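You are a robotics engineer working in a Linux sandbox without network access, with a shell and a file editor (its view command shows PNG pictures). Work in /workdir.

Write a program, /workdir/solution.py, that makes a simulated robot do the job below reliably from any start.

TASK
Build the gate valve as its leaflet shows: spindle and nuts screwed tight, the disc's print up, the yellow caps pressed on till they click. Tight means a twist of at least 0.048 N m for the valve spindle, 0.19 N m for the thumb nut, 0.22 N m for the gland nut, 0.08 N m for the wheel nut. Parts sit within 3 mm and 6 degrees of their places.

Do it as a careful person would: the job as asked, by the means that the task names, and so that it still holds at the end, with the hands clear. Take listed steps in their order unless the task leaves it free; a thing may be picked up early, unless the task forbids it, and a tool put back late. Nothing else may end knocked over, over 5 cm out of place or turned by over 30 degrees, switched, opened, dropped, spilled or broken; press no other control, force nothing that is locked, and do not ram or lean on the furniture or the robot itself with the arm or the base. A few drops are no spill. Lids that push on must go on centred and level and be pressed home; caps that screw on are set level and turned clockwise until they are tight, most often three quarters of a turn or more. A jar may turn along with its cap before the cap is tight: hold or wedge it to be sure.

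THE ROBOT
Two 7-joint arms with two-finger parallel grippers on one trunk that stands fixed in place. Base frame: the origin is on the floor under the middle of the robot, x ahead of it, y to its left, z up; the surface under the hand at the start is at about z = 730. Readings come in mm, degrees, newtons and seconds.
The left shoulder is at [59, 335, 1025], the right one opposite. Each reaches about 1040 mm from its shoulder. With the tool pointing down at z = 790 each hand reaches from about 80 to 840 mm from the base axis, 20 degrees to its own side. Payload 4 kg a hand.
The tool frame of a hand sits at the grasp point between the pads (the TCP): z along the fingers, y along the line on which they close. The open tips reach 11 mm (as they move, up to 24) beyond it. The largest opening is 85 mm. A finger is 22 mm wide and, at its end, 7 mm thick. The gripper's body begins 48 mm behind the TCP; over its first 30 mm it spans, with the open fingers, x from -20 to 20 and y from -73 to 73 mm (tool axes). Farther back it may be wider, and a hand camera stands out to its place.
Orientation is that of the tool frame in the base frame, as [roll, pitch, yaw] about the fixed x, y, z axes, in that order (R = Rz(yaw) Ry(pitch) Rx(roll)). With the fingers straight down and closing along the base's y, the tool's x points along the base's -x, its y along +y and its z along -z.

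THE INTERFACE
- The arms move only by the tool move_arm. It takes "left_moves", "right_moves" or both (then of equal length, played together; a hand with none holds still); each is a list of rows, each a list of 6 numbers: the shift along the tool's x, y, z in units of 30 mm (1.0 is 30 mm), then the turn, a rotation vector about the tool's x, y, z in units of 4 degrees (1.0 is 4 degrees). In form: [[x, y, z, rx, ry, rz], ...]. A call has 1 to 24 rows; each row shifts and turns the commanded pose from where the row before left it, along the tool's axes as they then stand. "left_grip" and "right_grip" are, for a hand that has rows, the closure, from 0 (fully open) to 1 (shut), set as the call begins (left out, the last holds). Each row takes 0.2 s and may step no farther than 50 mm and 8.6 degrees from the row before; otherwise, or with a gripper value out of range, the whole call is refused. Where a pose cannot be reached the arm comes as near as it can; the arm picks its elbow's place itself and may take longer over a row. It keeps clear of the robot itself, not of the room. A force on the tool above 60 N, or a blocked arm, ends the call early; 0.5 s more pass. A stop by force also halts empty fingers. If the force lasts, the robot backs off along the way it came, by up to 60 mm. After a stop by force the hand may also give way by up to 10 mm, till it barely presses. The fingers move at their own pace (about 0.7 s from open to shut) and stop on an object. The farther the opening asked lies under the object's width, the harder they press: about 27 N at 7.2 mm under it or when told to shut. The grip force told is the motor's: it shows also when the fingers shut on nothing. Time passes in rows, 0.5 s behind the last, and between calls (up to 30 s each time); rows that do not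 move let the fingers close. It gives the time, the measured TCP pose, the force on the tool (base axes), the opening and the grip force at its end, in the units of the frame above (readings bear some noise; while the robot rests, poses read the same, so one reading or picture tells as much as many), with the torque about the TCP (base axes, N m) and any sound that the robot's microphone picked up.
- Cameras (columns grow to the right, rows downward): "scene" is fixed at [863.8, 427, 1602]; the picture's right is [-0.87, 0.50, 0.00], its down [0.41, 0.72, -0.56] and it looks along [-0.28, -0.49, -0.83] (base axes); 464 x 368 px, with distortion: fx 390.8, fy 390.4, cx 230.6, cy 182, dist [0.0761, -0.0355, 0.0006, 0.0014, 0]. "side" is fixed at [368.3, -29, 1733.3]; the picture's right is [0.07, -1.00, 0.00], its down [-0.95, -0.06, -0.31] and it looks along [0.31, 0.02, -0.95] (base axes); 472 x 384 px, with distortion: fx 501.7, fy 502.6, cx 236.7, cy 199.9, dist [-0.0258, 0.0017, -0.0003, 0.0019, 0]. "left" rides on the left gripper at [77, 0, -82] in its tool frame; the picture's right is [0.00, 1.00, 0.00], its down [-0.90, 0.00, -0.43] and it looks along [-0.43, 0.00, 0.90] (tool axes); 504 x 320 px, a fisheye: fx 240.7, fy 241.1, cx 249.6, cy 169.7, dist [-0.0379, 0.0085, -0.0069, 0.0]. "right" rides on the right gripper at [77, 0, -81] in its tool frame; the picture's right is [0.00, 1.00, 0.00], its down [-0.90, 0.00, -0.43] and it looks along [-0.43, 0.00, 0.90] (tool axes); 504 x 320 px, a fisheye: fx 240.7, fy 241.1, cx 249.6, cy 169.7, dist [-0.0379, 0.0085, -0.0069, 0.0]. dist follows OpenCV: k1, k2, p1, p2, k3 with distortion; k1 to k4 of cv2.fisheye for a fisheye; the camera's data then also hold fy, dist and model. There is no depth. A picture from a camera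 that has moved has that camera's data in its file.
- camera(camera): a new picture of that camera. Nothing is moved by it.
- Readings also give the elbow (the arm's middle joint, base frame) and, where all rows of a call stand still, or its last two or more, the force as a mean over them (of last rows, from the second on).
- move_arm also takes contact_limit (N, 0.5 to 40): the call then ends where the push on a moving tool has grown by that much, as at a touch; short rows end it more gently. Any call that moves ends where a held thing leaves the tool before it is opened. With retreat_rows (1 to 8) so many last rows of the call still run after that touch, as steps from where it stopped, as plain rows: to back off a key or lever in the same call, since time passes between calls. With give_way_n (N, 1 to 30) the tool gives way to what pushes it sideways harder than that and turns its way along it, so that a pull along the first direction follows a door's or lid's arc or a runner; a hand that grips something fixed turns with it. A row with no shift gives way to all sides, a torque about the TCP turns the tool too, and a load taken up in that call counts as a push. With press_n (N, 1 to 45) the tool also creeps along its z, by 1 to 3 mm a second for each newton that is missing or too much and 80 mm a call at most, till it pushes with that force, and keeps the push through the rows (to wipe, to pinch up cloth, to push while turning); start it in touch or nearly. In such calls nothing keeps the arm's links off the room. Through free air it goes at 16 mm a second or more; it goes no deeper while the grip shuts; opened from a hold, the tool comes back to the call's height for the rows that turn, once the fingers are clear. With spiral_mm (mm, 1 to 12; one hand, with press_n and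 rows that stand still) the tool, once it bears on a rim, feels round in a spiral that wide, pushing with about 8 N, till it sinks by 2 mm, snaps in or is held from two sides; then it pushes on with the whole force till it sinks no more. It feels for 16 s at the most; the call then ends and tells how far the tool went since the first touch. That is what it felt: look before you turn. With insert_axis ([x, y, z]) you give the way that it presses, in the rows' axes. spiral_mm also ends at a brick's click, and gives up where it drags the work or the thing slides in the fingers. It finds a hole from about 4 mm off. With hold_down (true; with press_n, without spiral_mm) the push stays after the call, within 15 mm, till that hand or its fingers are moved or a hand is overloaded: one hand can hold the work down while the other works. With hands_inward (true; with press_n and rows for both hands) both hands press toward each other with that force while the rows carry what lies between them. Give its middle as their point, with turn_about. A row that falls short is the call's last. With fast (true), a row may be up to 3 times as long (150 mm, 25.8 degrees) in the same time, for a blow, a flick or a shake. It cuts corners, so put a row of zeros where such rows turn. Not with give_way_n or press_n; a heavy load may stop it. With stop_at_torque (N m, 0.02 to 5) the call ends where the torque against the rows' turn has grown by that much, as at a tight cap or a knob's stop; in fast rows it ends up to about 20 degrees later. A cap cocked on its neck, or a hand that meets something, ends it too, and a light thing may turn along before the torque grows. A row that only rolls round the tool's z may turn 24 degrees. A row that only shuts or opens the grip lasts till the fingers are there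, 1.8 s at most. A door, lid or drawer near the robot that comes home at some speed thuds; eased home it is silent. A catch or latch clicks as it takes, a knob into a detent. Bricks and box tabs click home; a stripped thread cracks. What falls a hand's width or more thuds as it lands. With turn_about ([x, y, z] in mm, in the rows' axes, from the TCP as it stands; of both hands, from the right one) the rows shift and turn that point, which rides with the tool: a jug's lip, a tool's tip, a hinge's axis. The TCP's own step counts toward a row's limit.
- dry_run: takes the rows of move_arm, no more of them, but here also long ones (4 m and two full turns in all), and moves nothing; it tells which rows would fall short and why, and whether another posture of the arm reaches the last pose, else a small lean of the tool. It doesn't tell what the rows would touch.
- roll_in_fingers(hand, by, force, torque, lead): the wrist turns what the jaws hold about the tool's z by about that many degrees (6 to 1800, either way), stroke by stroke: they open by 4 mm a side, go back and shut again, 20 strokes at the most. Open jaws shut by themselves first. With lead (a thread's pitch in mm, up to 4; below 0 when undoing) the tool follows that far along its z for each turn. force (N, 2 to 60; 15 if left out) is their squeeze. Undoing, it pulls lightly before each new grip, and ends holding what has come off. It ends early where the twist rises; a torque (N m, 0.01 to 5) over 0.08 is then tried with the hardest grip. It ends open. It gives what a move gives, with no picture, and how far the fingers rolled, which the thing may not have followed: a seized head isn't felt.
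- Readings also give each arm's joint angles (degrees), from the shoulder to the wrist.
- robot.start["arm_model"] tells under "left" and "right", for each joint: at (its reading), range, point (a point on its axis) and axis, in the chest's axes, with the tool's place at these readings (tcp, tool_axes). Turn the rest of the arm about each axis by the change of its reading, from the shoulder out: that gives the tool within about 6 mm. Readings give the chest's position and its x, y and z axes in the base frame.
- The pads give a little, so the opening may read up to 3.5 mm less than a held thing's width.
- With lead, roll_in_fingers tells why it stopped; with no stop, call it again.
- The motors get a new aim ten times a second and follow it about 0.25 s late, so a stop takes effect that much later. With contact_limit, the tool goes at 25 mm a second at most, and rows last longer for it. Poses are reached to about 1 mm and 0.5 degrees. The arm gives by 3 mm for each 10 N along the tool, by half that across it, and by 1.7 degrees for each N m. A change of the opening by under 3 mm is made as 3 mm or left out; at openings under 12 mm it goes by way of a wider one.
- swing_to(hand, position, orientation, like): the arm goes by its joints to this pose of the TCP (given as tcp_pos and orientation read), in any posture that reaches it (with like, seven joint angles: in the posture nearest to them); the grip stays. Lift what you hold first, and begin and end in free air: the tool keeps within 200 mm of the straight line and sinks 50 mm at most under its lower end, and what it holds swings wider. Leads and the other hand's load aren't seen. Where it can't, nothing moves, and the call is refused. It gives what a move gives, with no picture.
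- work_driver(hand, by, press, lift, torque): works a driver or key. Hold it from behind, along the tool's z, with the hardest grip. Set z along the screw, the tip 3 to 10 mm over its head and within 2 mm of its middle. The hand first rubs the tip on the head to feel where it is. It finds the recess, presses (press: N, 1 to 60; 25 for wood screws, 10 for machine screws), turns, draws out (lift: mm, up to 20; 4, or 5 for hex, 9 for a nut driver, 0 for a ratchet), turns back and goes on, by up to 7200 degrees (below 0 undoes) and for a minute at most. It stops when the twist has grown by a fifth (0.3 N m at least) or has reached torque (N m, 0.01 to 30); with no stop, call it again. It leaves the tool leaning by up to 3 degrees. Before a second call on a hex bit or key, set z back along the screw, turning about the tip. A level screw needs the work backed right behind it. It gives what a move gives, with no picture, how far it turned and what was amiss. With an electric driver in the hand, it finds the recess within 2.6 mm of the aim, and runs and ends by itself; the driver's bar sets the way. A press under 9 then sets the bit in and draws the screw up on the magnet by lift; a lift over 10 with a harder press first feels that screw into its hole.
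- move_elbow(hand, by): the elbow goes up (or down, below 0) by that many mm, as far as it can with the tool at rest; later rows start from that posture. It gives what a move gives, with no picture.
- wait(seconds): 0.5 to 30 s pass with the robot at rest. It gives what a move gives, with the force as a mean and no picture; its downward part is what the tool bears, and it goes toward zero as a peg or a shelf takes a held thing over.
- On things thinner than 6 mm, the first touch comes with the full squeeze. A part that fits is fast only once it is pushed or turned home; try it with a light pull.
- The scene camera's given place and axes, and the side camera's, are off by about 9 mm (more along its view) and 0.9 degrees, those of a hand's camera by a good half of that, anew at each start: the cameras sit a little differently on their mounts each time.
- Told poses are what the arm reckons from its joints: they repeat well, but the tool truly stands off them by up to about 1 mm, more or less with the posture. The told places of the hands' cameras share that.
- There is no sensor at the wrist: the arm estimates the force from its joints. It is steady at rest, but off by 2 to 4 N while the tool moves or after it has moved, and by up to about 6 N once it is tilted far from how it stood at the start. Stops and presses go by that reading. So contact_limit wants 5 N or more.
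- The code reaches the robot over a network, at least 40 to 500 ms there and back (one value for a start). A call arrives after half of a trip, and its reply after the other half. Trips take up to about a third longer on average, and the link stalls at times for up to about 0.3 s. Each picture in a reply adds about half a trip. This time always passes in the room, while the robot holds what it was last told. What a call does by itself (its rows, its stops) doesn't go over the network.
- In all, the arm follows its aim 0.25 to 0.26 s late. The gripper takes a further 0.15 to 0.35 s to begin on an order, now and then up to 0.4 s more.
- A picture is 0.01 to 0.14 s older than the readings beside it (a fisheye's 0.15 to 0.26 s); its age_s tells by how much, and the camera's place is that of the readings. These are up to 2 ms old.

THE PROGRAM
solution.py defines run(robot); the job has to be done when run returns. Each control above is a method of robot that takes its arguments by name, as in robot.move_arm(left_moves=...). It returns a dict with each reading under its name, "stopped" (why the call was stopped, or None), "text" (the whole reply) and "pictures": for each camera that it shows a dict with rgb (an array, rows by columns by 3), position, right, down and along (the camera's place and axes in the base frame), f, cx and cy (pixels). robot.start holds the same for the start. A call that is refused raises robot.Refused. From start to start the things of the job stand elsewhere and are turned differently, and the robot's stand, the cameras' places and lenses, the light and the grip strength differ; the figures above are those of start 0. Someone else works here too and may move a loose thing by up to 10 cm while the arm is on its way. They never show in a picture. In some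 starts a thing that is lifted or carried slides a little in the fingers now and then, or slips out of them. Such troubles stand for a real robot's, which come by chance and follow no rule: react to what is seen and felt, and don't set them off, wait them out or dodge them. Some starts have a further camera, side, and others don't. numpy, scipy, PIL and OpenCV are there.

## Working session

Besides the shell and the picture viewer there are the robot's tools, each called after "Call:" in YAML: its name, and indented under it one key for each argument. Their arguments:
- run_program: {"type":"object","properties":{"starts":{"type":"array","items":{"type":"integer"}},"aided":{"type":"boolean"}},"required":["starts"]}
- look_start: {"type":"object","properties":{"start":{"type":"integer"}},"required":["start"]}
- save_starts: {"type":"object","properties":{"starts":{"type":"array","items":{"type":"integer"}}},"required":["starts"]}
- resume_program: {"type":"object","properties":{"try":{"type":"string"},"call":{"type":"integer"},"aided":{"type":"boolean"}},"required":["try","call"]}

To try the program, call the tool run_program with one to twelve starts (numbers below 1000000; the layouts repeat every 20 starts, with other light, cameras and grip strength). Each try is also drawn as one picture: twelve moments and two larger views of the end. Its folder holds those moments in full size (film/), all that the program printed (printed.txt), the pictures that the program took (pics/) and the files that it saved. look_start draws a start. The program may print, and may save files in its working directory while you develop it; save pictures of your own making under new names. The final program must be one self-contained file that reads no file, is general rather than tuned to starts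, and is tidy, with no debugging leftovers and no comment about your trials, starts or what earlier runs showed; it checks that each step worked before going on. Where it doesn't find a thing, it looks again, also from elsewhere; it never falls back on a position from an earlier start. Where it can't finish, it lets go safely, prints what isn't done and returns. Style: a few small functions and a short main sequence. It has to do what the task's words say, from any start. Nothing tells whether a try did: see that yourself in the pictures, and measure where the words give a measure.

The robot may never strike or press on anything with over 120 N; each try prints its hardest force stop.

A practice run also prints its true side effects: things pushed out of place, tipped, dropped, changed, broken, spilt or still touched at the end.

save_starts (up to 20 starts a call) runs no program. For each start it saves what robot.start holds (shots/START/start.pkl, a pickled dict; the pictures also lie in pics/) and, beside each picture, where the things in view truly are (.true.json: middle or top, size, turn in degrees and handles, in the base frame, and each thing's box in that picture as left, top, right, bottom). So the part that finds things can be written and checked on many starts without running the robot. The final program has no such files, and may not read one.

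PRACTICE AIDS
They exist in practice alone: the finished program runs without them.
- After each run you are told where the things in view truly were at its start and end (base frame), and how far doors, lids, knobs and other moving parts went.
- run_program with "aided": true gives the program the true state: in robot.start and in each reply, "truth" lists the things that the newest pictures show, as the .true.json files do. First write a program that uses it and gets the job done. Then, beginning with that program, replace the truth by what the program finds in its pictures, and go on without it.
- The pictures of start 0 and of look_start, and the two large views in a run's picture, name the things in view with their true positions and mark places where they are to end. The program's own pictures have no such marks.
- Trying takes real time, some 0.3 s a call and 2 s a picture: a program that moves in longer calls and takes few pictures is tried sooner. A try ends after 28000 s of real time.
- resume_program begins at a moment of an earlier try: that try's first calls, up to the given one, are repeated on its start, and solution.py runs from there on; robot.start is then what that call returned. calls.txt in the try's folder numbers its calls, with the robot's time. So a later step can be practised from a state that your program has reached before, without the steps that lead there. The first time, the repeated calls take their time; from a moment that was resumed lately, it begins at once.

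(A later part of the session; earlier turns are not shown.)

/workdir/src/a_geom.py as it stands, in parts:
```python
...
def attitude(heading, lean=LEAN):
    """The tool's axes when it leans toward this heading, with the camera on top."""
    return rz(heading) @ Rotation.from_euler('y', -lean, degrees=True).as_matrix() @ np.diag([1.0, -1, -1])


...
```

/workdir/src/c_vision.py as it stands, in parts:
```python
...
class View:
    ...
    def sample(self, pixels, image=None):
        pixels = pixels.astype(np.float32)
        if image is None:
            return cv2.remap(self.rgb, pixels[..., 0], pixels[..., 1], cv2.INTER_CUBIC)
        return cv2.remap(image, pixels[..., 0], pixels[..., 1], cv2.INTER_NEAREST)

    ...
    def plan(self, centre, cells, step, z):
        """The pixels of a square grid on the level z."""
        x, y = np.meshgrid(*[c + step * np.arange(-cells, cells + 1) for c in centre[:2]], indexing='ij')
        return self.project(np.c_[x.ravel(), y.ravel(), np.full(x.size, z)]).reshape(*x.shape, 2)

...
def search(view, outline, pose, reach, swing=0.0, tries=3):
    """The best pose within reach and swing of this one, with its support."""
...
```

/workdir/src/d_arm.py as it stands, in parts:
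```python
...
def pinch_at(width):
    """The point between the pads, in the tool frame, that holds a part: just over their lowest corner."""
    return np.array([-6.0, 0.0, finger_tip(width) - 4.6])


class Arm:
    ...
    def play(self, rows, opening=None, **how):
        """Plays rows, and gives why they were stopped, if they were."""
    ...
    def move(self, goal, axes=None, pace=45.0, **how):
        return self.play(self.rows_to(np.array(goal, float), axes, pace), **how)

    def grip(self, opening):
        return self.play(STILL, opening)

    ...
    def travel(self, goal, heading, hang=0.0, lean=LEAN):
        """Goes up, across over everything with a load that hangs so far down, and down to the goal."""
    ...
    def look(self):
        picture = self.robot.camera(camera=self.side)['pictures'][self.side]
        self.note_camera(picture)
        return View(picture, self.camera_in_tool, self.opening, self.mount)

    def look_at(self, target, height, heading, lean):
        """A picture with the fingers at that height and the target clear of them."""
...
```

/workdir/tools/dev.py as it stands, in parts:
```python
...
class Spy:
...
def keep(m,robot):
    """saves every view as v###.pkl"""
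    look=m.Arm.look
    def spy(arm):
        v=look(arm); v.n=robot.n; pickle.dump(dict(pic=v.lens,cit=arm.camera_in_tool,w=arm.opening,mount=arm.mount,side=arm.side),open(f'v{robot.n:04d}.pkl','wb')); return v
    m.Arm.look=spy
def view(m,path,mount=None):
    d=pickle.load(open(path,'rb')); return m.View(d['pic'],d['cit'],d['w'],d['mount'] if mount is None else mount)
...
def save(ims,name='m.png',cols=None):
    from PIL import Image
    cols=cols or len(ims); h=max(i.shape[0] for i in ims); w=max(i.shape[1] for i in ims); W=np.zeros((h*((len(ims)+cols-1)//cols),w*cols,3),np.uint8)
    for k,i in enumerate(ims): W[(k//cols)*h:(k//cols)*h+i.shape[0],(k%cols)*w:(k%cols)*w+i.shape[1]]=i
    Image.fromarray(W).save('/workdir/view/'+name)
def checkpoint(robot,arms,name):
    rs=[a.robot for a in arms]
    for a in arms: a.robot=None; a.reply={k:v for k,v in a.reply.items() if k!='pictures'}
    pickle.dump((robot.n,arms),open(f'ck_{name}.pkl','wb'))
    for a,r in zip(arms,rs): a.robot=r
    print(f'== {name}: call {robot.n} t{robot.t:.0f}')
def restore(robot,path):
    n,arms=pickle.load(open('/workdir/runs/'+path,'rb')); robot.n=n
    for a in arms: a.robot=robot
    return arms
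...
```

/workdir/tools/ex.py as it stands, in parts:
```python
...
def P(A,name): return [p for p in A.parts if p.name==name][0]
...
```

```bash
cd /workdir; cut -c1-200 runs/029_start0/log.txt | head -8; grep -h "force stops\|stops so far" -r runs/029_start0/ | head; grep -n -i "stop" runs/01[4-8]_start0/log.txt | grep -v "changed by as much" | cut -c1-250
```

```text
561 t1282.0 move_arm right 1 {'right_grip': 0.6} p 512.7 -339.6 1004.2 o -179.9 -38.1 -0.1 F -2.0 -3.5 -0.3 T 0.34 -0.36 0.41 w 34.8 g 0.0 q -5 2 -2 126 -6 13 8
562 t1284.9 move_arm right 9 {} p 736.5 -81.5 1003.0 o -180.0 -37.8 70.1 F -0.8 -0.7 1.7 T -0.13 0.13 0.12 w 34.8 g 0.1 q -7 51 -34 54 -7 59 61
563 t1286.3 swing_to right 0 {} p 736.5 -81.8 1004.3 o -180.0 -37.9 70.0 F -0.4 -1.2 0.8 T -0.04 0.12 0.25 w 34.8 g 0.2 q -9 53 -41 54 0 59 58
564 t1287.6 move_arm right 3 {} p 737.0 -81.9 878.7 o 179.9 -38.0 70.1 F -1.6 -1.7 1.7 T 0.04 0.10 -0.07 w 34.8 g 0.1 q -11 60 -40 64 1 44 63
565 t1288.8 move_arm right 1 {} p 736.4 -81.6 848.0 o 180.0 -37.9 70.0 F -2.5 -0.2 3.3 T -0.37 -0.12 -0.10 w 34.8 g 0.1 q -11 63 -40 65 1 41 64
566 t1290.0 move_arm right 2 {} p 738.2 -81.5 847.7 o -179.8 -38.1 85.1 F -1.5 0.0 0.2 T -0.13 -0.14 -0.02 w 34.8 g 0.0 q -9 70 -44 48 4 60 77
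567 t1294.5 move_arm right 17 {'right_grip': 1.0} p 731.0 -75.6 847.6 o 179.8 -37.9 10.1 F -3.4 -0.8 0.6 T 0.19 -0.02 0.60 w 24.8 g 26.9 q 36 48 19 88 -20 10 2
568 t1296.0 move_arm right 1 {'right_grip': 0.6} p 732.0 -76.2 848.8 o 179.8 -37.9 10.1 F -1.6 -3.6 0.6 T 0.26 -0.15 0.46 w 34.0 g 0.1 q 36 48 19 88 -20 10 2
runs/014_start0/log.txt:20:20 t53.0 swing_to right 0 {} p 711.8 -74.5 844.3 o 179.0 -35.0 58.3 F 1.0 -2.1 0.8 T 0.28 0.28 0.28 w 54.0 g 0.0 q -10 57 -41 79 17 27 37 stops so far: 1, the hardest at 70 N stopped (right hand): the force on the tool pass
runs/014_start0/log.txt:21:21 t54.0 move_arm right 1 {} p 709.8 -74.6 846.0 o 179.0 -35.1 58.6 F 2.4 -2.0 -0.5 T 0.14 0.21 0.08 w 57.4 g 1.3 q -10 57 -41 79 17 27 37 stops so far: 1, the hardest at 70 N
runs/014_start0/log.txt:23:23 t57.9 swing_to right 0 {} p 512.6 -341.0 1019.3 o -179.9 -38.2 -0.2 F -0.3 -4.0 0.1 T 0.55 0.13 0.33 w 57.0 g 0.0 q -10 1 -7 125 -5 16 7 stops so far: 1, the hardest at 70 N
runs/014_start0/log.txt:24:24 t60.3 swing_to left 0 {} p 558.5 264.9 964.3 o -179.9 -30.1 -0.1 F -1.9 4.0 0.7 T -0.48 -0.25 -0.35 w 50.3 g 0.0 q 10 15 -1 115 16 22 -24 stops so far: 1, the hardest at 70 N
runs/014_start0/log.txt:25:25 t61.3 move_arm left 1 {} p 558.4 265.2 964.7 o -179.9 -30.2 -0.1 F -2.0 3.8 0.7 T -0.46 -0.27 -0.34 w 50.3 g 0.0 q 9 15 -1 115 16 22 -24 stops so far: 1, the hardest at 70 N
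runs/014_start0/log.txt:27:27 t66.5 swing_to left 0 {} p 608.2 169.4 881.9 o 180.0 -24.9 59.8 F -0.7 4.9 1.6 T -0.77 -0.06 -0.17 w 50.3 g 0.0 q 58 53 57 80 -21 59 -67 stops so far: 1, the hardest at 70 N
runs/014_start0/log.txt:28:28 t67.5 move_arm left 1 {} p 608.2 169.8 882.0 o 180.0 -24.9 59.8 F -0.7 4.8 1.7 T -0.76 -0.06 -0.16 w 50.3 g 0.0 q 58 53 57 80 -21 59 -67 stops so far: 1, the hardest at 70 N
runs/014_start0/log.txt:30:30 t76.2 swing_to left 0 {} p 612.6 316.2 868.0 o -180.0 -35.0 -69.8 F -0.4 1.0 2.9 T 0.09 -0.22 -0.24 w 50.3 g 0.0 q -47 56 -56 89 13 44 72 stops so far: 1, the hardest at 70 N
runs/014_start0/log.txt:31:31 t77.1 move_arm left 1 {} p 612.6 316.0 868.1 o -179.9 -34.9 -69.8 F -0.2 0.9 2.8 T 0.08 -0.19 -0.25 w 50.3 g 0.0 q -47 56 -56 89 13 44 72 stops so far: 1, the hardest at 70 N
runs/014_start0/log.txt:33:33 t82.3 swing_to left 0 {} p 662.0 16.4 917.4 o -179.8 -30.1 -25.2 F -2.8 1.5 2.1 T -0.20 -0.45 -0.17 w 50.3 g 0.0 q 30 38 3 85 -1 27 -2 stops so far: 1, the hardest at 70 N
runs/014_start0/log.txt:34:34 t83.2 move_arm left 1 {} p 662.1 16.9 917.0 o 179.8 -30.0 -24.9 F -2.4 0.9 2.4 T -0.16 -0.47 -0.10 w 50.3 g 0.0 q 30 38 3 85 -1 27 -2 stops so far: 1, the hardest at 70 N
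runs/014_start0/log.txt:36:36 t88.2 swing_to left 0 {} p 718.1 57.0 845.8 o 179.7 -45.1 -74.5 F -1.6 2.2 1.5 T -0.10 -0.51 -0.07 w 50.3 g 0.0 q -17 70 -55 68 12 38 65 stops so far: 1, the hardest at 70 N
runs/014_start0/log.txt:37:37 t89.2 move_arm left 1 {} p 717.7 56.7 845.7 o 179.6 -45.0 -74.5 F -1.7 1.8 1.7 T -0.05 -0.50 -0.06 w 50.3 g 0.1 q -17 70 -55 69 12 38 65 stops so far: 1, the hardest at 70 N
runs/014_start0/log.txt:39:39 t95.0 swing_to left 0 {} p 529.5 65.7 903.8 o -179.9 -24.9 -20.2 F -2.0 2.6 1.6 T -0.29 -0.35 -0.17 w 50.3 g 0.1 q 37 26 6 108 5 22 -16 stops so far: 1, the hardest at 70 N
runs/014_start0/log.txt:40:40 t96.0 move_arm left 1 {} p 529.5 65.7 903.7 o -179.9 -24.9 -20.2 F -2.2 2.5 1.7 T -0.28 -0.37 -0.16 w 50.3 g 0.1 q 37 26 6 108 5 22 -16 stops so far: 1, the hardest at 70 N
runs/014_start0/log.txt:42:42 t98.3 move_arm left 1 {'left_grip': 0.62} p 529.5 65.7 903.7 o -179.9 -24.9 -20.2 F -2.2 2.5 1.6 T -0.29 -0.38 -0.16 w 32.6 g 0.1 q 37 26 6 108 5 22 -16 stops so far: 1, the hardest at 70 N
runs/014_start0/log.txt:43:43 t102.6 swing_to left 0 {} p 727.4 281.7 919.0 o 179.7 -37.8 -33.1 F 0.0 0.0 1.9 T -0.07 -0.31 -0.15 w 32.6 g 0.1 q -23 42 -27 88 -13 24 50 stops so far: 1, the hardest at 70 N
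runs/014_start0/log.txt:44:44 t103.8 move_arm left 2 {} p 726.5 281.6 858.5 o 179.9 -38.0 -33.2 F -2.1 1.4 3.4 T 0.00 -0.32 -0.23 w 32.6 g 0.1 q -24 48 -29 91 -13 15 54 stops so far: 1, the hardest at 70 N
runs/014_start0/log.txt:45:45 t104.8 move_arm left 1 {} p 726.7 281.6 858.9 o -180.0 -38.0 -33.2 F -2.1 1.1 3.3 T -0.01 -0.37 -0.18 w 32.6 g 0.1 q -24 48 -29 91 -13 15 53 stops so far: 1, the hardest at 70 N
runs/014_start0/log.txt:47:47 t106.5 move_arm left 2 {} p 727.3 281.4 840.7 o 179.9 -38.0 -33.2 F -0.4 1.2 3.9 T -0.14 -0.03 -0.16 w 32.6 g 0.1 q -24 50 -29 92 -12 13 54 stops so far: 1, the hardest at 70 N
runs/014_start0/log.txt:48:48 t107.6 move_arm left 2 {'contact_limit': 8} p 727.5 281.4 835.2 o -180.0 -38.0 -33.2 F -0.6 1.3 3.8 T -0.03 -0.08 -0.12 w 32.6 g 0.1 q -24 51 -30 92 -12 12 54 stops so far: 1, the hardest at 70 N
runs/014_start0/log.txt:49:49 t109.0 move_arm left 1 {'left_grip': 1.0} p 727.4 281.3 835.1 o -180.0 -37.9 -33.2 F -0.7 1.2 3.8 T -0.01 -0.11 -0.10 w 18.5 g 26.1 q -24 51 -30 92 -12 12 54 stops so far: 1, the hardest at 70 N
runs/014_start0/log.txt:50:50 t110.6 move_arm left 4 {} p 727.3 281.1 849.2 o 179.9 -37.9 -33.2 F -0.4 0.2 -2.0 T -0.09 -0.24 -0.30 w 18.5 g 26.9 q -24 49 -29 91 -12 14 54 stops so far: 1, the hardest at 70 N
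runs/014_start0/log.txt:51:51 t112.3 move_arm left 4 {} p 727.1 281.1 985.1 o 179.9 -37.9 -33.2 F -1.1 1.0 1.2 T -0.03 -0.12 -0.15 w 18.5 g 26.8 q -21 36 -25 83 -14 33 48 stops so far: 1, the hardest at 70 N
runs/014_start0/log.txt:52:52 t115.7 swing_to left 0 {} p 734.1 -16.6 971.2 o 179.8 -38.1 -26.9 F -1.0 3.2 1.1 T -0.27 -0.03 -0.38 w 18.5 g 26.4 q 32 42 10 72 -14 29 9 stops so far: 1, the hardest at 70 N
runs/014_start0/log.txt:53:53 t116.9 move_arm left 2 {} p 734.1 -15.9 899.7 o 179.7 -38.3 -26.8 F -0.9 2.4 -0.2 T -0.22 -0.23 -0.33 w 18.5 g 26.9 q 31 46 7 78 -14 19 11 stops so far: 1, the hardest at 70 N
runs/014_start0/log.txt:55:55 t118.3 move_arm left 1 {} p 731.6 -15.6 893.4 o 179.8 -38.1 -26.8 F -1.6 1.6 1.4 T 0.01 -0.10 -0.19 w 18.5 g 27.0 q 31 46 7 78 -14 18 11 stops so far: 1, the hardest at 70 N
runs/014_start0/log.txt:56:56 t121.7 move_arm left 13 {'contact_limit': 6} p 731.9 -15.3 881.4 o 179.7 -38.1 -26.8 F -2.5 2.3 0.6 T -0.12 -0.24 -0.02 w 18.5 g 26.6 q 30 47 6 79 -14 16 12 stops so far: 1, the hardest at 70 N
runs/014_start0/log.txt:57:57 t127.1 move_arm left 23 {'contact_limit': 6} p 732.6 -16.4 837.5 o 179.8 -38.2 -26.8 F -2.4 2.7 4.6 T -0.13 -0.20 -0.20 w 18.5 g 26.8 q 30 51 4 80 -15 11 12 stops so far: 1, the hardest at 70 N
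runs/014_start0/log.txt:58:58 t128.9 move_arm left 1 {'left_grip': 0.62} p 732.5 -16.4 835.1 o 179.9 -38.1 -26.9 F -1.4 2.2 4.1 T -0.19 -0.13 -0.19 w 31.8 g 0.0 q 30 52 4 80 -15 11 12 stops so far: 1, the hardest at 70 N
runs/014_start0/log.txt:59:59 t130.0 move_arm left 1 {} p 733.9 -16.2 865.9 o 179.9 -38.1 -26.9 F -0.7 -1.3 2.7 T 0.23 -0.18 -0.02 w 31.8 g 0.0 q 30 49 5 79 -14 15 12 stops so far: 1, the hardest at 70 N
runs/014_start0/log.txt:61:61 t131.7 move_arm left 2 {} p 732.6 -15.4 951.3 o 179.9 -38.0 -26.9 F -0.8 1.1 3.2 T -0.04 -0.10 -0.24 w 31.8 g 0.1 q 32 42 8 74 -13 26 9 stops so far: 1, the hardest at 70 N
runs/014_start0/log.txt:62:62 t132.9 move_arm left 1 {'left_grip': 0.72} p 733.4 -16.1 951.2 o 179.9 -38.1 -26.9 F -0.4 1.9 2.1 T -0.16 -0.19 -0.33 w 24.1 g 0.1 q 32 42 8 74 -13 26 9 stops so far: 1, the hardest at 70 N
runs/014_start0/log.txt:63:63 t135.9 swing_to left 0 {} p 724.0 221.4 929.4 o 179.9 -37.9 -33.4 F -0.2 0.3 3.2 T 0.20 -0.16 -0.23 w 24.1 g 0.1 q -16 40 -27 89 -8 22 40 stops so far: 1, the hardest at 70 N
runs/014_start0/log.txt:64:64 t137.1 move_arm left 1 {} p 723.8 221.5 904.2 o 179.9 -37.9 -33.3 F -0.3 0.9 3.0 T 0.07 -0.05 -0.12 w 24.1 g 0.1 q -16 42 -27 90 -8 18 41 stops so far: 1, the hardest at 70 N
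runs/014_start0/log.txt:65:65 t138.1 move_arm left 1 {} p 723.8 221.3 904.0 o 179.9 -37.9 -33.3 F 0.0 0.5 3.1 T 0.11 -0.01 -0.11 w 24.1 g 0.0 q -16 42 -27 90 -8 18 41 stops so far: 1, the hardest at 70 N
runs/014_start0/log.txt:67:67 t140.3 move_arm left 5 {} p 724.0 221.1 858.4 o 179.8 -37.9 -33.3 F 0.1 1.0 3.1 T -0.03 -0.05 -0.21 w 24.1 g 0.1 q -16 47 -28 92 -7 12 42 stops so far: 1, the hardest at 70 N
runs/014_start0/log.txt:68:68 t141.5 move_arm left 2 {'contact_limit': 8} p 724.0 221.1 853.5 o 179.9 -37.9 -33.3 F -1.4 1.1 4.1 T 0.05 -0.14 -0.16 w 24.1 g 0.1 q -16 48 -28 92 -7 11 42 stops so far: 1, the hardest at 70 N
runs/014_start0/log.txt:69:69 t142.9 move_arm left 1 {'left_grip': 1.0} p 723.9 221.1 853.5 o 179.9 -37.9 -33.3 F -0.9 1.0 4.1 T 0.08 -0.10 -0.17 w 10.0 g 26.8 q -16 48 -27 93 -7 11 42 stops so far: 1, the hardest at 70 N
runs/014_start0/log.txt:70:70 t144.4 move_arm left 4 {} p 724.0 221.1 867.6 o 179.9 -37.9 -33.3 F -2.4 1.6 -0.2 T -0.22 -0.53 -0.23 w 10.0 g 26.6 q -16 46 -27 92 -7 13 42 stops so far: 1, the hardest at 70 N
runs/014_start0/log.txt:71:71 t146.0 move_arm left 4 {} p 723.6 221.9 1013.8 o 179.8 -37.8 -33.3 F -0.4 -0.8 -0.6 T -0.03 -0.38 -0.01 w 10.0 g 27.2 q -15 34 -26 82 -8 34 36 stops so far: 1, the hardest at 70 N
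runs/014_start0/log.txt:72:72 t149.1 swing_to left 0 {} p 734.1 -16.8 991.2 o 179.9 -38.0 -26.8 F -1.3 2.2 1.6 T -0.17 -0.31 -0.27 w 10.0 g 26.1 q 33 40 11 70 -13 32 8 stops so far: 1, the hardest at 70 N
runs/014_start0/log.txt:73:73 t150.3 move_arm left 2 {} p 732.8 -15.4 931.4 o 179.8 -38.1 -26.8 F -1.5 2.7 3.1 T -0.09 -0.15 -0.18 w 10.0 g 27.1 q 32 44 8 76 -14 23 10 stops so far: 1, the hardest at 70 N
runs/014_start0/log.txt:75:75 t154.9 move_arm left 17 {'contact_limit': 6} p 732.6 -16.0 920.0 o 179.9 -38.1 -26.8 F -1.1 1.3 6.8 T -0.06 -0.05 -0.26 w 10.0 g 26.5 q 31 45 8 76 -14 22 10 stops so far: 1, the hardest at 70 N
runs/014_start0/log.txt:76:76 t158.1 move_arm left 12 {'left_grip': 1.0} p 738.9 -11.4 919.4 o -179.9 -38.2 -79.9 F -2.1 1.0 8.6 T 0.21 -0.28 0.02 w 10.0 g 27.4 q 3 62 -31 46 -8 59 68 stops so far: 1, the hardest at 70 N
runs/014_start0/log.txt:77:77 t159.9 move_arm left 1 {'left_grip': 0.76} p 738.7 -11.5 919.2 o -179.9 -38.1 -80.0 F -0.4 1.5 3.5 T 0.07 -0.35 -0.09 w 20.0 g 0.0 q 3 62 -31 46 -8 59 68 stops so far: 1, the hardest at 70 N
runs/014_start0/log.txt:78:78 t163.5 move_arm left 13 {} p 733.6 -22.1 915.0 o -179.8 -38.0 24.7 F -0.7 3.5 0.9 T -0.45 -0.08 -0.18 w 20.0 g 0.1 q 57 64 51 48 -13 58 -57 stops so far: 1, the hardest at 70 N
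runs/014_start0/log.txt:79:79 t168.4 move_arm left 18 {'left_grip': 1.0} p 739.5 -12.7 917.7 o -180.0 -37.6 -80.1 F -2.2 2.0 0.2 T -0.03 -0.36 0.06 w 10.0 g 27.1 q 4 62 -30 44 -8 60 68 stops so far: 1, the hardest at 70 N
runs/014_start0/log.txt:80:80 t170.0 move_arm left 1 {'left_grip': 0.76} p 739.7 -12.6 919.5 o 180.0 -37.7 -80.0 F -0.7 2.9 4.7 T -0.05 -0.23 0.01 w 20.0 g 0.0 q 4 62 -30 44 -8 60 68 stops so far: 1, the hardest at 70 N
runs/014_start0/log.txt:81:81 t173.4 move_arm left 13 {} p 734.1 -22.5 919.9 o 179.8 -38.0 25.3 F -1.2 2.3 2.2 T -0.31 -0.05 -0.37 w 20.0 g 0.1 q 57 64 51 48 -13 59 -58 stops so far: 1, the hardest at 70 N
runs/014_start0/log.txt:82:82 t178.2 move_arm left 18 {'left_grip': 1.0} p 739.8 -11.7 918.7 o -179.9 -38.1 -80.3 F -2.2 1.3 3.7 T 0.18 -0.51 0.10 w 10.0 g 26.4 q 4 62 -31 45 -8 60 68 stops so far: 1, the hardest at 70 N
runs/014_start0/log.txt:83:83 t179.4 move_arm left 1 {'left_grip': 0.76} p 739.8 -12.0 919.0 o -179.9 -38.0 -80.2 F -2.1 1.4 3.6 T 0.06 -0.51 0.11 w 20.0 g 0.0 q 4 62 -31 45 -8 60 68 stops so far: 1, the hardest at 70 N
runs/014_start0/log.txt:84:84 t182.9 move_arm left 13 {} p 733.8 -23.0 918.5 o -180.0 -37.9 25.0 F -1.1 1.7 3.5 T -0.40 0.10 -0.12 w 20.0 g 0.0 q 57 64 50 48 -13 59 -58 stops so far: 1, the hardest at 70 N
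runs/014_start0/log.txt:85:85 t187.7 move_arm left 18 {'left_grip': 1.0} p 739.9 -11.7 916.8 o 179.4 -38.0 -79.6 F -2.8 1.0 1.0 T 0.11 -0.51 0.08 w 10.0 g 26.9 q 4 63 -31 44 -8 60 68 stops so far: 1, the hardest at 70 N
runs/014_start0/log.txt:86:86 t189.1 move_arm left 1 {'left_grip': 0.76} p 739.9 -12.1 916.9 o 179.9 -38.2 -79.8 F -1.9 0.2 2.0 T 0.20 -0.48 0.10 w 20.0 g 0.1 q 4 62 -31 45 -8 59 68 stops so far: 1, the hardest at 70 N
runs/014_start0/log.txt:87:87 t192.6 move_arm left 13 {} p 733.4 -23.7 918.5 o 179.6 -38.2 25.6 F 0.1 2.4 3.9 T -0.46 0.28 -0.23 w 20.0 g 0.0 q 57 64 51 48 -13 59 -58 stops so far: 1, the hardest at 70 N
runs/014_start0/log.txt:88:88 t197.4 move_arm left 18 {'left_grip': 1.0} p 739.2 -11.9 916.6 o 179.9 -37.9 -80.3 F -3.1 0.1 3.9 T 0.14 -0.42 0.20 w 10.0 g 26.8 q 4 62 -31 44 -8 60 68 stops so far: 1, the hardest at 70 N
runs/014_start0/log.txt:89:89 t198.8 move_arm left 1 {'left_grip': 0.76} p 739.3 -12.2 916.7 o 179.9 -37.8 -80.3 F -2.7 0.0 4.1 T 0.21 -0.49 0.17 w 20.0 g 0.1 q 4 62 -31 44 -8 60 68 stops so far: 1, the hardest at 70 N
runs/014_start0/log.txt:90:90 t202.3 move_arm left 13 {} p 734.7 -22.8 918.8 o 179.9 -38.0 25.4 F -0.7 1.1 1.5 T -0.14 0.03 -0.21 w 20.0 g 0.1 q 57 64 51 47 -13 59 -58 stops so far: 1, the hardest at 70 N
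runs/014_start0/log.txt:91:91 t207.2 move_arm left 18 {'left_grip': 1.0} p 739.6 -11.9 917.0 o 179.8 -37.9 -79.9 F -1.3 0.0 3.4 T 0.28 -0.11 -0.13 w 10.0 g 26.7 q 4 62 -31 45 -8 60 68 stops so far: 1, the hardest at 70 N
runs/014_start0/log.txt:92:92 t208.6 move_arm left 1 {'left_grip': 0.76} p 739.7 -12.0 917.1 o -179.8 -38.2 -80.2 F -0.3 0.3 3.7 T 0.17 -0.28 -0.15 w 20.0 g 0.0 q 3 62 -31 45 -8 59 68 stops so far: 1, the hardest at 70 N
runs/014_start0/log.txt:93:93 t212.1 move_arm left 13 {} p 734.4 -23.1 917.0 o 179.9 -38.2 25.3 F -0.6 2.8 1.6 T -0.42 0.02 -0.27 w 20.0 g 0.1 q 57 64 51 48 -13 59 -58 stops so far: 1, the hardest at 70 N
runs/014_start0/log.txt:94:94 t217.1 move_arm left 18 {'left_grip': 1.0} p 739.7 -12.4 915.3 o 179.8 -37.9 -80.1 F -2.7 1.3 3.5 T 0.19 -0.54 0.05 w 10.0 g 27.1 q 4 63 -31 44 -8 60 68 stops so far: 1, the hardest at 70 N
runs/014_start0/log.txt:95:95 t218.4 move_arm left 1 {'left_grip': 0.76} p 739.6 -12.5 915.5 o 179.9 -37.8 -80.0 F -2.4 0.5 3.5 T 0.18 -0.56 0.06 w 20.0 g 0.1 q 4 62 -31 45 -8 60 68 stops so far: 1, the hardest at 70 N
runs/014_start0/log.txt:96:96 t221.9 move_arm left 13 {} p 733.7 -21.7 916.3 o 179.9 -38.0 25.1 F -0.2 0.9 2.2 T -0.22 0.05 -0.07 w 20.0 g 0.0 q 57 64 51 48 -14 58 -57 stops so far: 1, the hardest at 70 N
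runs/014_start0/log.txt:98:98 t227.4 move_arm left 18 {'left_grip': 1.0} p 739.9 -12.2 915.6 o -180.0 -37.9 -79.9 F -2.2 0.5 3.0 T 0.14 -0.36 -0.03 w 10.0 g 26.5 q 4 62 -31 45 -8 59 68 stops so far: 1, the hardest at 70 N
runs/014_start0/log.txt:99:99 t228.8 move_arm left 1 {'left_grip': 0.76} p 739.7 -12.6 915.8 o -179.8 -37.8 -80.0 F -1.1 0.4 3.0 T 0.02 -0.32 -0.17 w 20.0 g 0.1 q 4 62 -31 45 -8 59 68 stops so far: 1, the hardest at 70 N
runs/014_start0/log.txt:100:100 t232.1 move_arm left 13 {} p 732.9 -22.6 916.3 o 179.7 -38.1 25.1 F -0.9 3.4 0.6 T -0.36 -0.12 -0.31 w 20.0 g 0.1 q 58 64 53 49 -15 58 -56 stops so far: 1, the hardest at 70 N
runs/014_start0/log.txt:101:101 t236.9 move_arm left 18 {'left_grip': 1.0} p 738.9 -11.7 914.5 o 179.9 -37.9 -79.9 F -3.4 1.3 1.8 T 0.04 -0.49 0.03 w 10.0 g 26.6 q 4 62 -31 45 -8 59 68 stops so far: 1, the hardest at 70 N
runs/014_start0/log.txt:102:102 t238.3 move_arm left 1 {'left_grip': 0.76} p 738.9 -11.8 914.6 o 179.9 -37.9 -79.9 F -2.8 1.0 1.8 T -0.07 -0.57 0.01 w 20.0 g 0.0 q 4 62 -31 45 -8 59 68 stops so far: 1, the hardest at 70 N
runs/014_start0/log.txt:103:103 t241.8 move_arm left 13 {} p 733.9 -22.3 914.1 o -180.0 -38.0 25.2 F -2.1 1.5 3.2 T -0.32 -0.09 -0.18 w 20.0 g 0.1 q 57 64 52 48 -15 59 -57 stops so far: 1, the hardest at 70 N
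runs/014_start0/log.txt:104:104 t246.8 move_arm left 18 {'left_grip': 1.0} p 739.4 -12.7 913.6 o 180.0 -38.4 -80.2 F -0.3 -1.2 1.5 T 0.25 -0.26 -0.05 w 10.0 g 26.6 q 4 62 -30 46 -10 59 70 stops so far: 1, the hardest at 70 N
runs/014_start0/log.txt:105:105 t248.2 move_arm left 1 {'left_grip': 0.76} p 739.6 -13.0 914.8 o 180.0 -38.3 -80.2 F -1.2 -0.4 1.5 T 0.12 -0.41 0.06 w 20.0 g 0.0 q 4 62 -30 45 -10 59 69 stops so far: 1, the hardest at 70 N
runs/014_start0/log.txt:106:106 t251.6 move_arm left 13 {} p 734.0 -22.8 914.4 o 179.8 -38.2 25.1 F -0.8 2.7 2.5 T -0.50 0.00 -0.27 w 20.0 g 0.0 q 58 64 53 49 -15 58 -57 stops so far: 1, the hardest at 70 N
runs/014_start0/log.txt:107:107 t256.6 move_arm left 18 {'left_grip': 1.0} p 740.1 -11.0 913.3 o 179.7 -37.9 -80.0 F -0.8 2.9 3.7 T 0.07 -0.26 -0.16 w 10.0 g 27.3 q 4 62 -29 45 -10 60 69 stops so far: 1, the hardest at 70 N
runs/014_start0/log.txt:108:108 t257.8 move_arm left 1 {'left_grip': 0.76} p 740.1 -11.4 913.4 o 179.8 -37.8 -80.0 F -1.0 2.5 3.9 T 0.01 -0.35 -0.12 w 20.0 g 0.1 q 4 62 -29 45 -10 60 69 stops so far: 1, the hardest at 70 N
runs/014_start0/log.txt:109:109 t261.2 move_arm left 13 {} p 733.6 -22.5 914.6 o -179.9 -38.0 25.2 F 1.3 1.0 2.5 T -0.23 0.24 0.02 w 20.0 g 0.1 q 58 65 53 48 -15 59 -57 stops so far: 1, the hardest at 70 N
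runs/014_start0/log.txt:110:110 t266.0 move_arm left 18 {'left_grip': 1.0} p 739.5 -11.3 913.1 o 179.7 -37.9 -79.8 F -1.7 2.5 4.3 T -0.04 -0.35 -0.06 w 9.6 g 27.4 q 4 62 -29 45 -10 59 69 stops so far: 1, the hardest at 70 N
runs/014_start0/log.txt:111:111 t267.4 move_arm left 1 {'left_grip': 0.76} p 739.5 -11.5 913.2 o 179.8 -37.9 -79.7 F -1.5 2.8 3.9 T -0.04 -0.44 -0.04 w 20.0 g 0.0 q 4 62 -29 45 -10 59 69 stops so far: 1, the hardest at 70 N
runs/014_start0/log.txt:112:112 t270.9 move_arm left 13 {} p 733.9 -22.8 913.4 o 179.7 -38.1 25.1 F 0.1 3.0 1.6 T -0.38 0.00 -0.19 w 20.0 g 0.0 q 58 64 53 49 -15 58 -57 stops so far: 1, the hardest at 70 N
runs/014_start0/log.txt:113:113 t275.9 move_arm left 18 {'left_grip': 1.0} p 739.8 -12.1 912.1 o 179.6 -37.9 -79.9 F -2.7 1.8 4.4 T 0.15 -0.32 -0.05 w 10.0 g 26.4 q 4 63 -30 45 -9 59 69 stops so far: 1, the hardest at 70 N
runs/014_start0/log.txt:114:114 t277.3 move_arm left 1 {'left_grip': 0.76} p 739.8 -12.3 912.3 o -179.9 -38.2 -80.1 F -0.6 1.1 4.2 T 0.04 -0.27 -0.07 w 20.0 g 0.1 q 4 62 -30 46 -10 58 69 stops so far: 1, the hardest at 70 N
runs/014_start0/log.txt:115:115 t280.7 move_arm left 13 {} p 733.7 -22.8 913.4 o -179.9 -38.1 25.0 F -0.1 2.4 0.9 T -0.29 -0.08 -0.17 w 20.0 g 0.1 q 58 65 54 48 -17 59 -56 stops so far: 1, the hardest at 70 N
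runs/014_start0/log.txt:116:116 t286.1 move_arm left 18 {'left_grip': 1.0} p 739.7 -11.7 912.0 o 179.6 -37.8 -79.6 F -2.2 1.1 3.5 T 0.19 -0.28 0.07 w 10.0 g 27.1 q 4 62 -30 45 -10 59 69 stops so far: 1, the hardest at 70 N
runs/014_start0/log.txt:117:117 t287.4 move_arm left 1 {'left_grip': 0.76} p 739.2 -12.0 912.1 o -180.0 -37.9 -80.1 F -1.6 0.5 3.6 T 0.10 -0.42 0.10 w 20.0 g 0.1 q 4 62 -30 45 -9 59 69 stops so far: 1, the hardest at 70 N
runs/014_start0/log.txt:118:118 t290.8 move_arm left 13 {} p 733.7 -22.7 913.3 o 179.7 -38.3 25.2 F -0.5 3.9 1.3 T -0.49 -0.06 -0.30 w 20.0 g 0.1 q 58 65 54 49 -17 58 -56 stops so far: 1, the hardest at 70 N
runs/014_start0/log.txt:120:120 t296.1 move_arm left 18 {'left_grip': 1.0} p 739.7 -11.8 912.2 o 179.9 -38.3 -79.9 F -3.3 0.6 6.0 T 0.32 -0.45 0.07 w 9.6 g 26.9 q 4 62 -29 46 -11 59 70 stops so far: 1, the hardest at 70 N
runs/014_start0/log.txt:121:121 t297.4 move_arm left 1 {'left_grip': 0.76} p 739.3 -12.1 911.0 o -180.0 -38.3 -79.9 F -2.7 1.4 3.9 T 0.10 -0.56 0.14 w 20.0 g 0.1 q 4 62 -28 46 -11 58 70 stops so far: 1, the hardest at 70 N
runs/014_start0/log.txt:122:122 t300.8 move_arm left 13 {} p 733.3 -23.1 912.0 o -179.6 -38.0 24.7 F 0.8 3.5 2.7 T -0.44 0.25 -0.38 w 20.0 g 0.0 q 58 65 54 48 -16 59 -56 stops so far: 1, the hardest at 70 N
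runs/014_start0/log.txt:123:123 t305.6 move_arm left 18 {'left_grip': 1.0} p 739.8 -11.4 911.9 o 179.8 -38.1 -79.8 F -3.8 -0.1 2.5 T 0.18 -0.56 0.10 w 9.6 g 26.6 q 4 62 -28 45 -11 59 70 stops so far: 1, the hardest at 70 N
runs/014_start0/log.txt:124:124 t307.0 move_arm left 1 {'left_grip': 0.76} p 739.9 -11.5 912.1 o 179.8 -38.1 -79.8 F -3.1 -0.5 2.4 T 0.15 -0.63 0.07 w 20.0 g 0.1 q 4 62 -28 45 -11 59 70 stops so far: 1, the hardest at 70 N
runs/014_start0/log.txt:125:125 t310.4 move_arm left 13 {} p 734.0 -22.8 912.5 o 180.0 -38.1 25.1 F -0.8 1.8 2.3 T -0.33 0.16 -0.07 w 20.0 g 0.1 q 58 65 54 48 -16 58 -56 stops so far: 1, the hardest at 70 N
runs/014_start0/log.txt:127:127 t316.5 move_arm left 18 {'left_grip': 1.0} p 739.8 -12.1 911.6 o -179.9 -38.1 -80.3 F -0.9 1.5 5.6 T 0.15 -0.29 -0.10 w 9.6 g 27.3 q 4 62 -29 45 -11 59 70 stops so far: 1, the hardest at 70 N
runs/014_start0/log.txt:128:128 t318.9 move_arm left 1 {'left_grip': 0.76} p 739.9 -12.3 911.0 o -179.9 -38.1 -80.2 F -0.1 1.7 3.0 T 0.06 -0.13 -0.03 w 20.0 g 0.1 q 4 62 -29 45 -11 59 70 stops so far: 1, the hardest at 70 N
runs/014_start0/log.txt:129:129 t322.3 move_arm left 13 {} p 733.7 -22.4 911.8 o 179.8 -38.2 25.1 F -0.1 1.6 2.4 T -0.31 0.02 -0.16 w 20.0 g 0.0 q 58 65 55 49 -18 58 -56 stops so far: 1, the hardest at 70 N
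runs/014_start0/log.txt:130:130 t327.1 move_arm left 18 {'left_grip': 1.0} p 740.1 -11.9 911.6 o 179.6 -37.7 -79.7 F -2.6 1.4 0.5 T 0.10 -0.43 0.10 w 9.6 g 26.6 q 5 62 -27 45 -12 60 70 stops so far: 1, the hardest at 70 N
runs/014_start0/log.txt:131:131 t328.3 move_arm left 1 {'left_grip': 0.76} p 740.2 -12.1 913.1 o 179.7 -37.6 -79.8 F -2.5 0.6 3.2 T 0.13 -0.48 0.00 w 20.0 g 0.0 q 5 62 -26 44 -12 60 70 stops so far: 1, the hardest at 70 N
runs/014_start0/log.txt:132:132 t331.9 move_arm left 13 {} p 733.4 -22.7 911.1 o -179.9 -38.0 25.1 F -1.0 1.8 1.3 T -0.30 -0.06 -0.28 w 20.0 g 0.0 q 58 65 54 48 -17 59 -56 stops so far: 1, the hardest at 70 N
runs/014_start0/log.txt:133:133 t336.7 move_arm left 18 {'left_grip': 1.0} p 739.8 -11.9 911.4 o 179.7 -38.1 -79.9 F -2.7 2.1 -0.6 T 0.08 -0.55 0.08 w 9.6 g 26.3 q 4 62 -28 45 -12 59 70 stops so far: 1, the hardest at 70 N
runs/014_start0/log.txt:134:134 t338.1 move_arm left 1 {'left_grip': 0.76} p 740.0 -11.7 912.5 o 179.9 -38.1 -80.0 F -1.8 3.0 3.3 T -0.10 -0.51 0.00 w 20.0 g 0.1 q 4 62 -28 45 -12 59 70 stops so far: 1, the hardest at 70 N
runs/014_start0/log.txt:135:135 t341.5 move_arm left 13 {} p 734.2 -22.1 912.5 o 179.9 -38.1 25.1 F -1.8 1.6 1.2 T -0.10 -0.23 -0.23 w 20.0 g 0.1 q 58 65 54 49 -17 58 -56 stops so far: 1, the hardest at 70 N
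runs/018_start0/log.txt:13:352 t732.9 move_arm right 15 {'stop_at_torque': 0.15, 'right_grip': 1.0} p 731.6 -75.3 855.1 o 179.8 -38.0 8.2 F -1.8 -4.0 -0.5 T 0.50 -0.31 0.39 w 24.8 g 26.8 q 33 47 14 87 10 11 -28
runs/018_start0/log.txt:16:355 t741.5 move_arm right 15 {'stop_at_torque': 0.15, 'right_grip': 1.0} p 733.6 -78.0 854.7 o -179.8 -38.2 29.3 F -0.5 -3.1 -0.2 T 0.35 -0.17 0.39 w 24.4 g 27.6 q 7 48 -18 87 23 10 -6 stopped in row 14 (right hand): the to
runs/018_start0/log.txt:19:358 t749.8 move_arm right 15 {'stop_at_torque': 0.15, 'right_grip': 1.0} p 732.0 -76.6 855.5 o 179.9 -38.3 18.1 F -0.1 -3.3 0.3 T 0.53 -0.20 0.45 w 24.1 g 26.7 q 22 46 0 88 15 8 -18 stopped in row 15 (right hand): the torqu
runs/018_start0/log.txt:22:361 t757.6 move_arm right 15 {'stop_at_torque': 0.15, 'right_grip': 1.0} p 733.6 -78.1 854.1 o -180.0 -38.1 34.5 F -1.1 -2.4 -0.8 T 0.34 -0.32 0.25 w 24.8 g 26.7 q 2 50 -24 86 22 12 3 stopped in row 13 (right hand): the tor
```

```bash
cd /workdir; grep -i "truth\|held\|==" runs/014_start0/printed.txt | cut -c1-170 | tail -14; grep -n "spindle" runs/014_start0/solution.py | cut -c1-260; cat > solution.py <<'EOF'
import sys; sys.path.insert(0,'/workdir/tools')
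from ex import *
def run(robot):
    robot=dev.Spy(robot); dev.keep(m,robot)
    arms=L,R=dev.restore(robot,'023_start0/ck_gnut2.pkl'); n=R.axis
    R.point=pinch_at(51); R.grip(62)
    for z in (935,915):
        R.move([*n[:2],935],attitude(30)); R.move([*n[:2],z]); R.play(STILL); print(R.look().n)
    R.move([*n[:2],945]); v=R.look_at([611,-122,735],900,15,30); print(v.n)
    p=P(R,'handwheel'); q,s=search(v,p.outline,(611,-122,730,0),30,30); print(q,s); p.pose=q
    for h in (11,71):
        R.travel(q[:3]+UP*22,h); R.play(STILL); v=R.look(); print(v.n,search(v,p.outline,q,3,4))
    dev.checkpoint(robot,arms,'wheel0')
EOF
```

```text
== survey: call 41 t96
  held wedge shift [0.58 0.09 0.45] y 0.13 yaw 0.0 0.88 # 54
== wedge: call 61 t132
  held spindle shift [-3.97 -1.99 -3.12] y -2.1 yaw 0.0 0.78 # 74
== spin0: call 75 t155
   truth [('gate wedge', [740.0, -20.0, 787.0], -90.0, 1), ('valve spindle', [742.0, -20.0, 869.0], -48.0, 1)]
   truth [('gate wedge', [740.0, -20.0, 787.0], -91.0, 0), ('valve spindle', [741.0, -20.0, 865.0], -52.0, 0)]
   truth [('gate wedge', [740.0, -20.0, 787.0], -92.0, 1), ('valve spindle', [741.0, -20.0, 865.0], -92.0, 1)]
   truth [('gate wedge', [740.0, -20.0, 787.0], -92.0, 1), ('valve spindle', [741.0, -22.0, 865.0], -92.0, 1)]
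== spin1: call 136 t342
18:    p=P(L,'spindle'); take(L,p,p.pose[3]-27,see=False,high=910)
25:        if k in (6,13,15,18): dev.truth(robot,'valve spindle','gate wedge')
```

Call:
resume_program:
  try: "023_start0"
  call: 831

```text
start 0: the program ran to its end; ended at 1840 s after 22 calls; force stops 0; side effects: none; picture: runs/030_start0/film.png
truly, at the start (base frame, mm): gate wedge middle [735.0, 276.0, 785.0], turned -96.0 degrees; thrust washer middle [724.0, 163.0, 757.0], turned -96.0 degrees; bonnet gasket middle [571.0, 238.0, 758.0], turned -96.0 degrees; valve bonnet middle [621.0, 33.0, 762.0], turned -76.0 degrees; bonnet washer middle [744.0, -276.0, 757.0], turned -110.0 degrees; bonnet washer middle [692.0, -257.0, 757.0], turned -110.0 degrees; packing ring middle [660.0, 283.0, 757.0], turned -96.0 degrees; packing ring middle [654.0, 229.0, 757.0], turned -96.0 degrees; packing ring middle [648.0, 176.0, 757.0], turned -96.0 degrees; packing gland middle [640.0, -238.0, 754.0], turned -110.0 degrees; spare handwheel middle [611.0, -122.0, 734.0], turned -49.0 degrees; wheel disc middle [622.0, -288.0, 757.0], turned -110.0 degrees; valve spindle middle [730.0, 216.0, 807.0], turned -96.0 degrees; thumb nut middle [725.0, -326.0, 755.0], turned -110.0 degrees; stud cap middle [706.0, -377.0, 755.0], turned -110.0 degrees; thumb nut middle [673.0, -307.0, 755.0], turned -110.0 degrees
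truly, at the end (base frame, mm): bonnet gasket middle [739.0, -21.0, 809.0], turned -90.0 degrees; valve bonnet middle [740.0, -19.0, 843.0], turned -90.0 degrees; bonnet washer middle [740.0, -75.0, 821.0], turned -90.0 degrees; bonnet washer middle [740.0, 33.0, 821.0], turned -154.0 degrees; spare handwheel middle [611.0, -122.0, 734.0], turned -49.0 degrees; wheel disc middle [622.0, -288.0, 757.0], turned -110.0 degrees; valve spindle middle [740.0, -20.0, 865.0], turned -90.0 degrees; thumb nut middle [740.0, -74.0, 829.0], turned -53.0 degrees; stud cap middle [740.0, -74.0, 846.0], turned -84.0 degrees; thumb nut middle [740.0, 34.0, 829.0], turned -163.0 degrees; stud cap middle [740.0, 34.0, 846.0], turned -144.0 degrees; gland nut middle [740.0, -19.0, 877.0], turned -52.0 degrees; wheel nut middle [603.0, -339.0, 754.0], turned -110.0 degrees; pegged parts board middle [645.0, -297.0, 745.0], turned -110.0 degrees; slotted parts board middle [646.0, 230.0, 752.0], turned -96.0 degrees; gate valve leaflet middle [976.0, -78.0, 863.0], turned -93.0 degrees
836
840
843
[ 610.6  -121.95  730.    -19.38] 0.9761904761904762
848 (array([ 609.47, -122.62,  730.  ,  -21.29]), np.float64(0.8690476190476191))
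853 (array([ 609.91, -122.87,  730.  ,  -20.73]), np.float64(0.8690476190476191))
== wheel0: call 853 t1839
```

```bash
cd /workdir; sed -n 17,27p runs/014_start0/solution.py | cut -c1-260; python3 - <<'EOF'
import sys; sys.path.insert(0,'/workdir/tools')
from ex import *
ims=[]
for n,c,half,z in ((836,(739,-20),12,909),(840,(739,-20),12,909),(843,(610.6,-122),32,739),(848,(609.5,-122.6),32,739),(853,(609.9,-122.9),32,739),(848,(609.5,-122.6),12,739)):
    v=dev.view(m,f'runs/030_start0/v{n:04d}.pkl'); ims.append(np.clip(v.sample(v.plan(np.array(c),200,half/200,z)),0,255).astype(np.uint8)[::-1,::-1])
dev.save(ims,cols=3)
EOF
```

```text
    w=search(v,p.outline,np.r_[V(L,0,750),0],5)[0]
    p=P(L,'spindle'); take(L,p,p.pose[3]-27,see=False,high=910)
    L.swing(V(L,0,970),attitude(-27)); L.move([*w[:2],828+84]); held(L,p,False); down(L,w,812+84)
    dev.checkpoint(robot,arms,'spin0')
    c=L.at; c[:2]=V(L,0,0)[:2]
    for k in range(19):
        dz=.55 if k<15 else 0
        stroke(L,c,25,-80,38,20,dz); c=c-UP*dz
        if k in (6,13,15,18): dev.truth(robot,'valve spindle','gate wedge')
    dev.checkpoint(robot,arms,'spin1')
```

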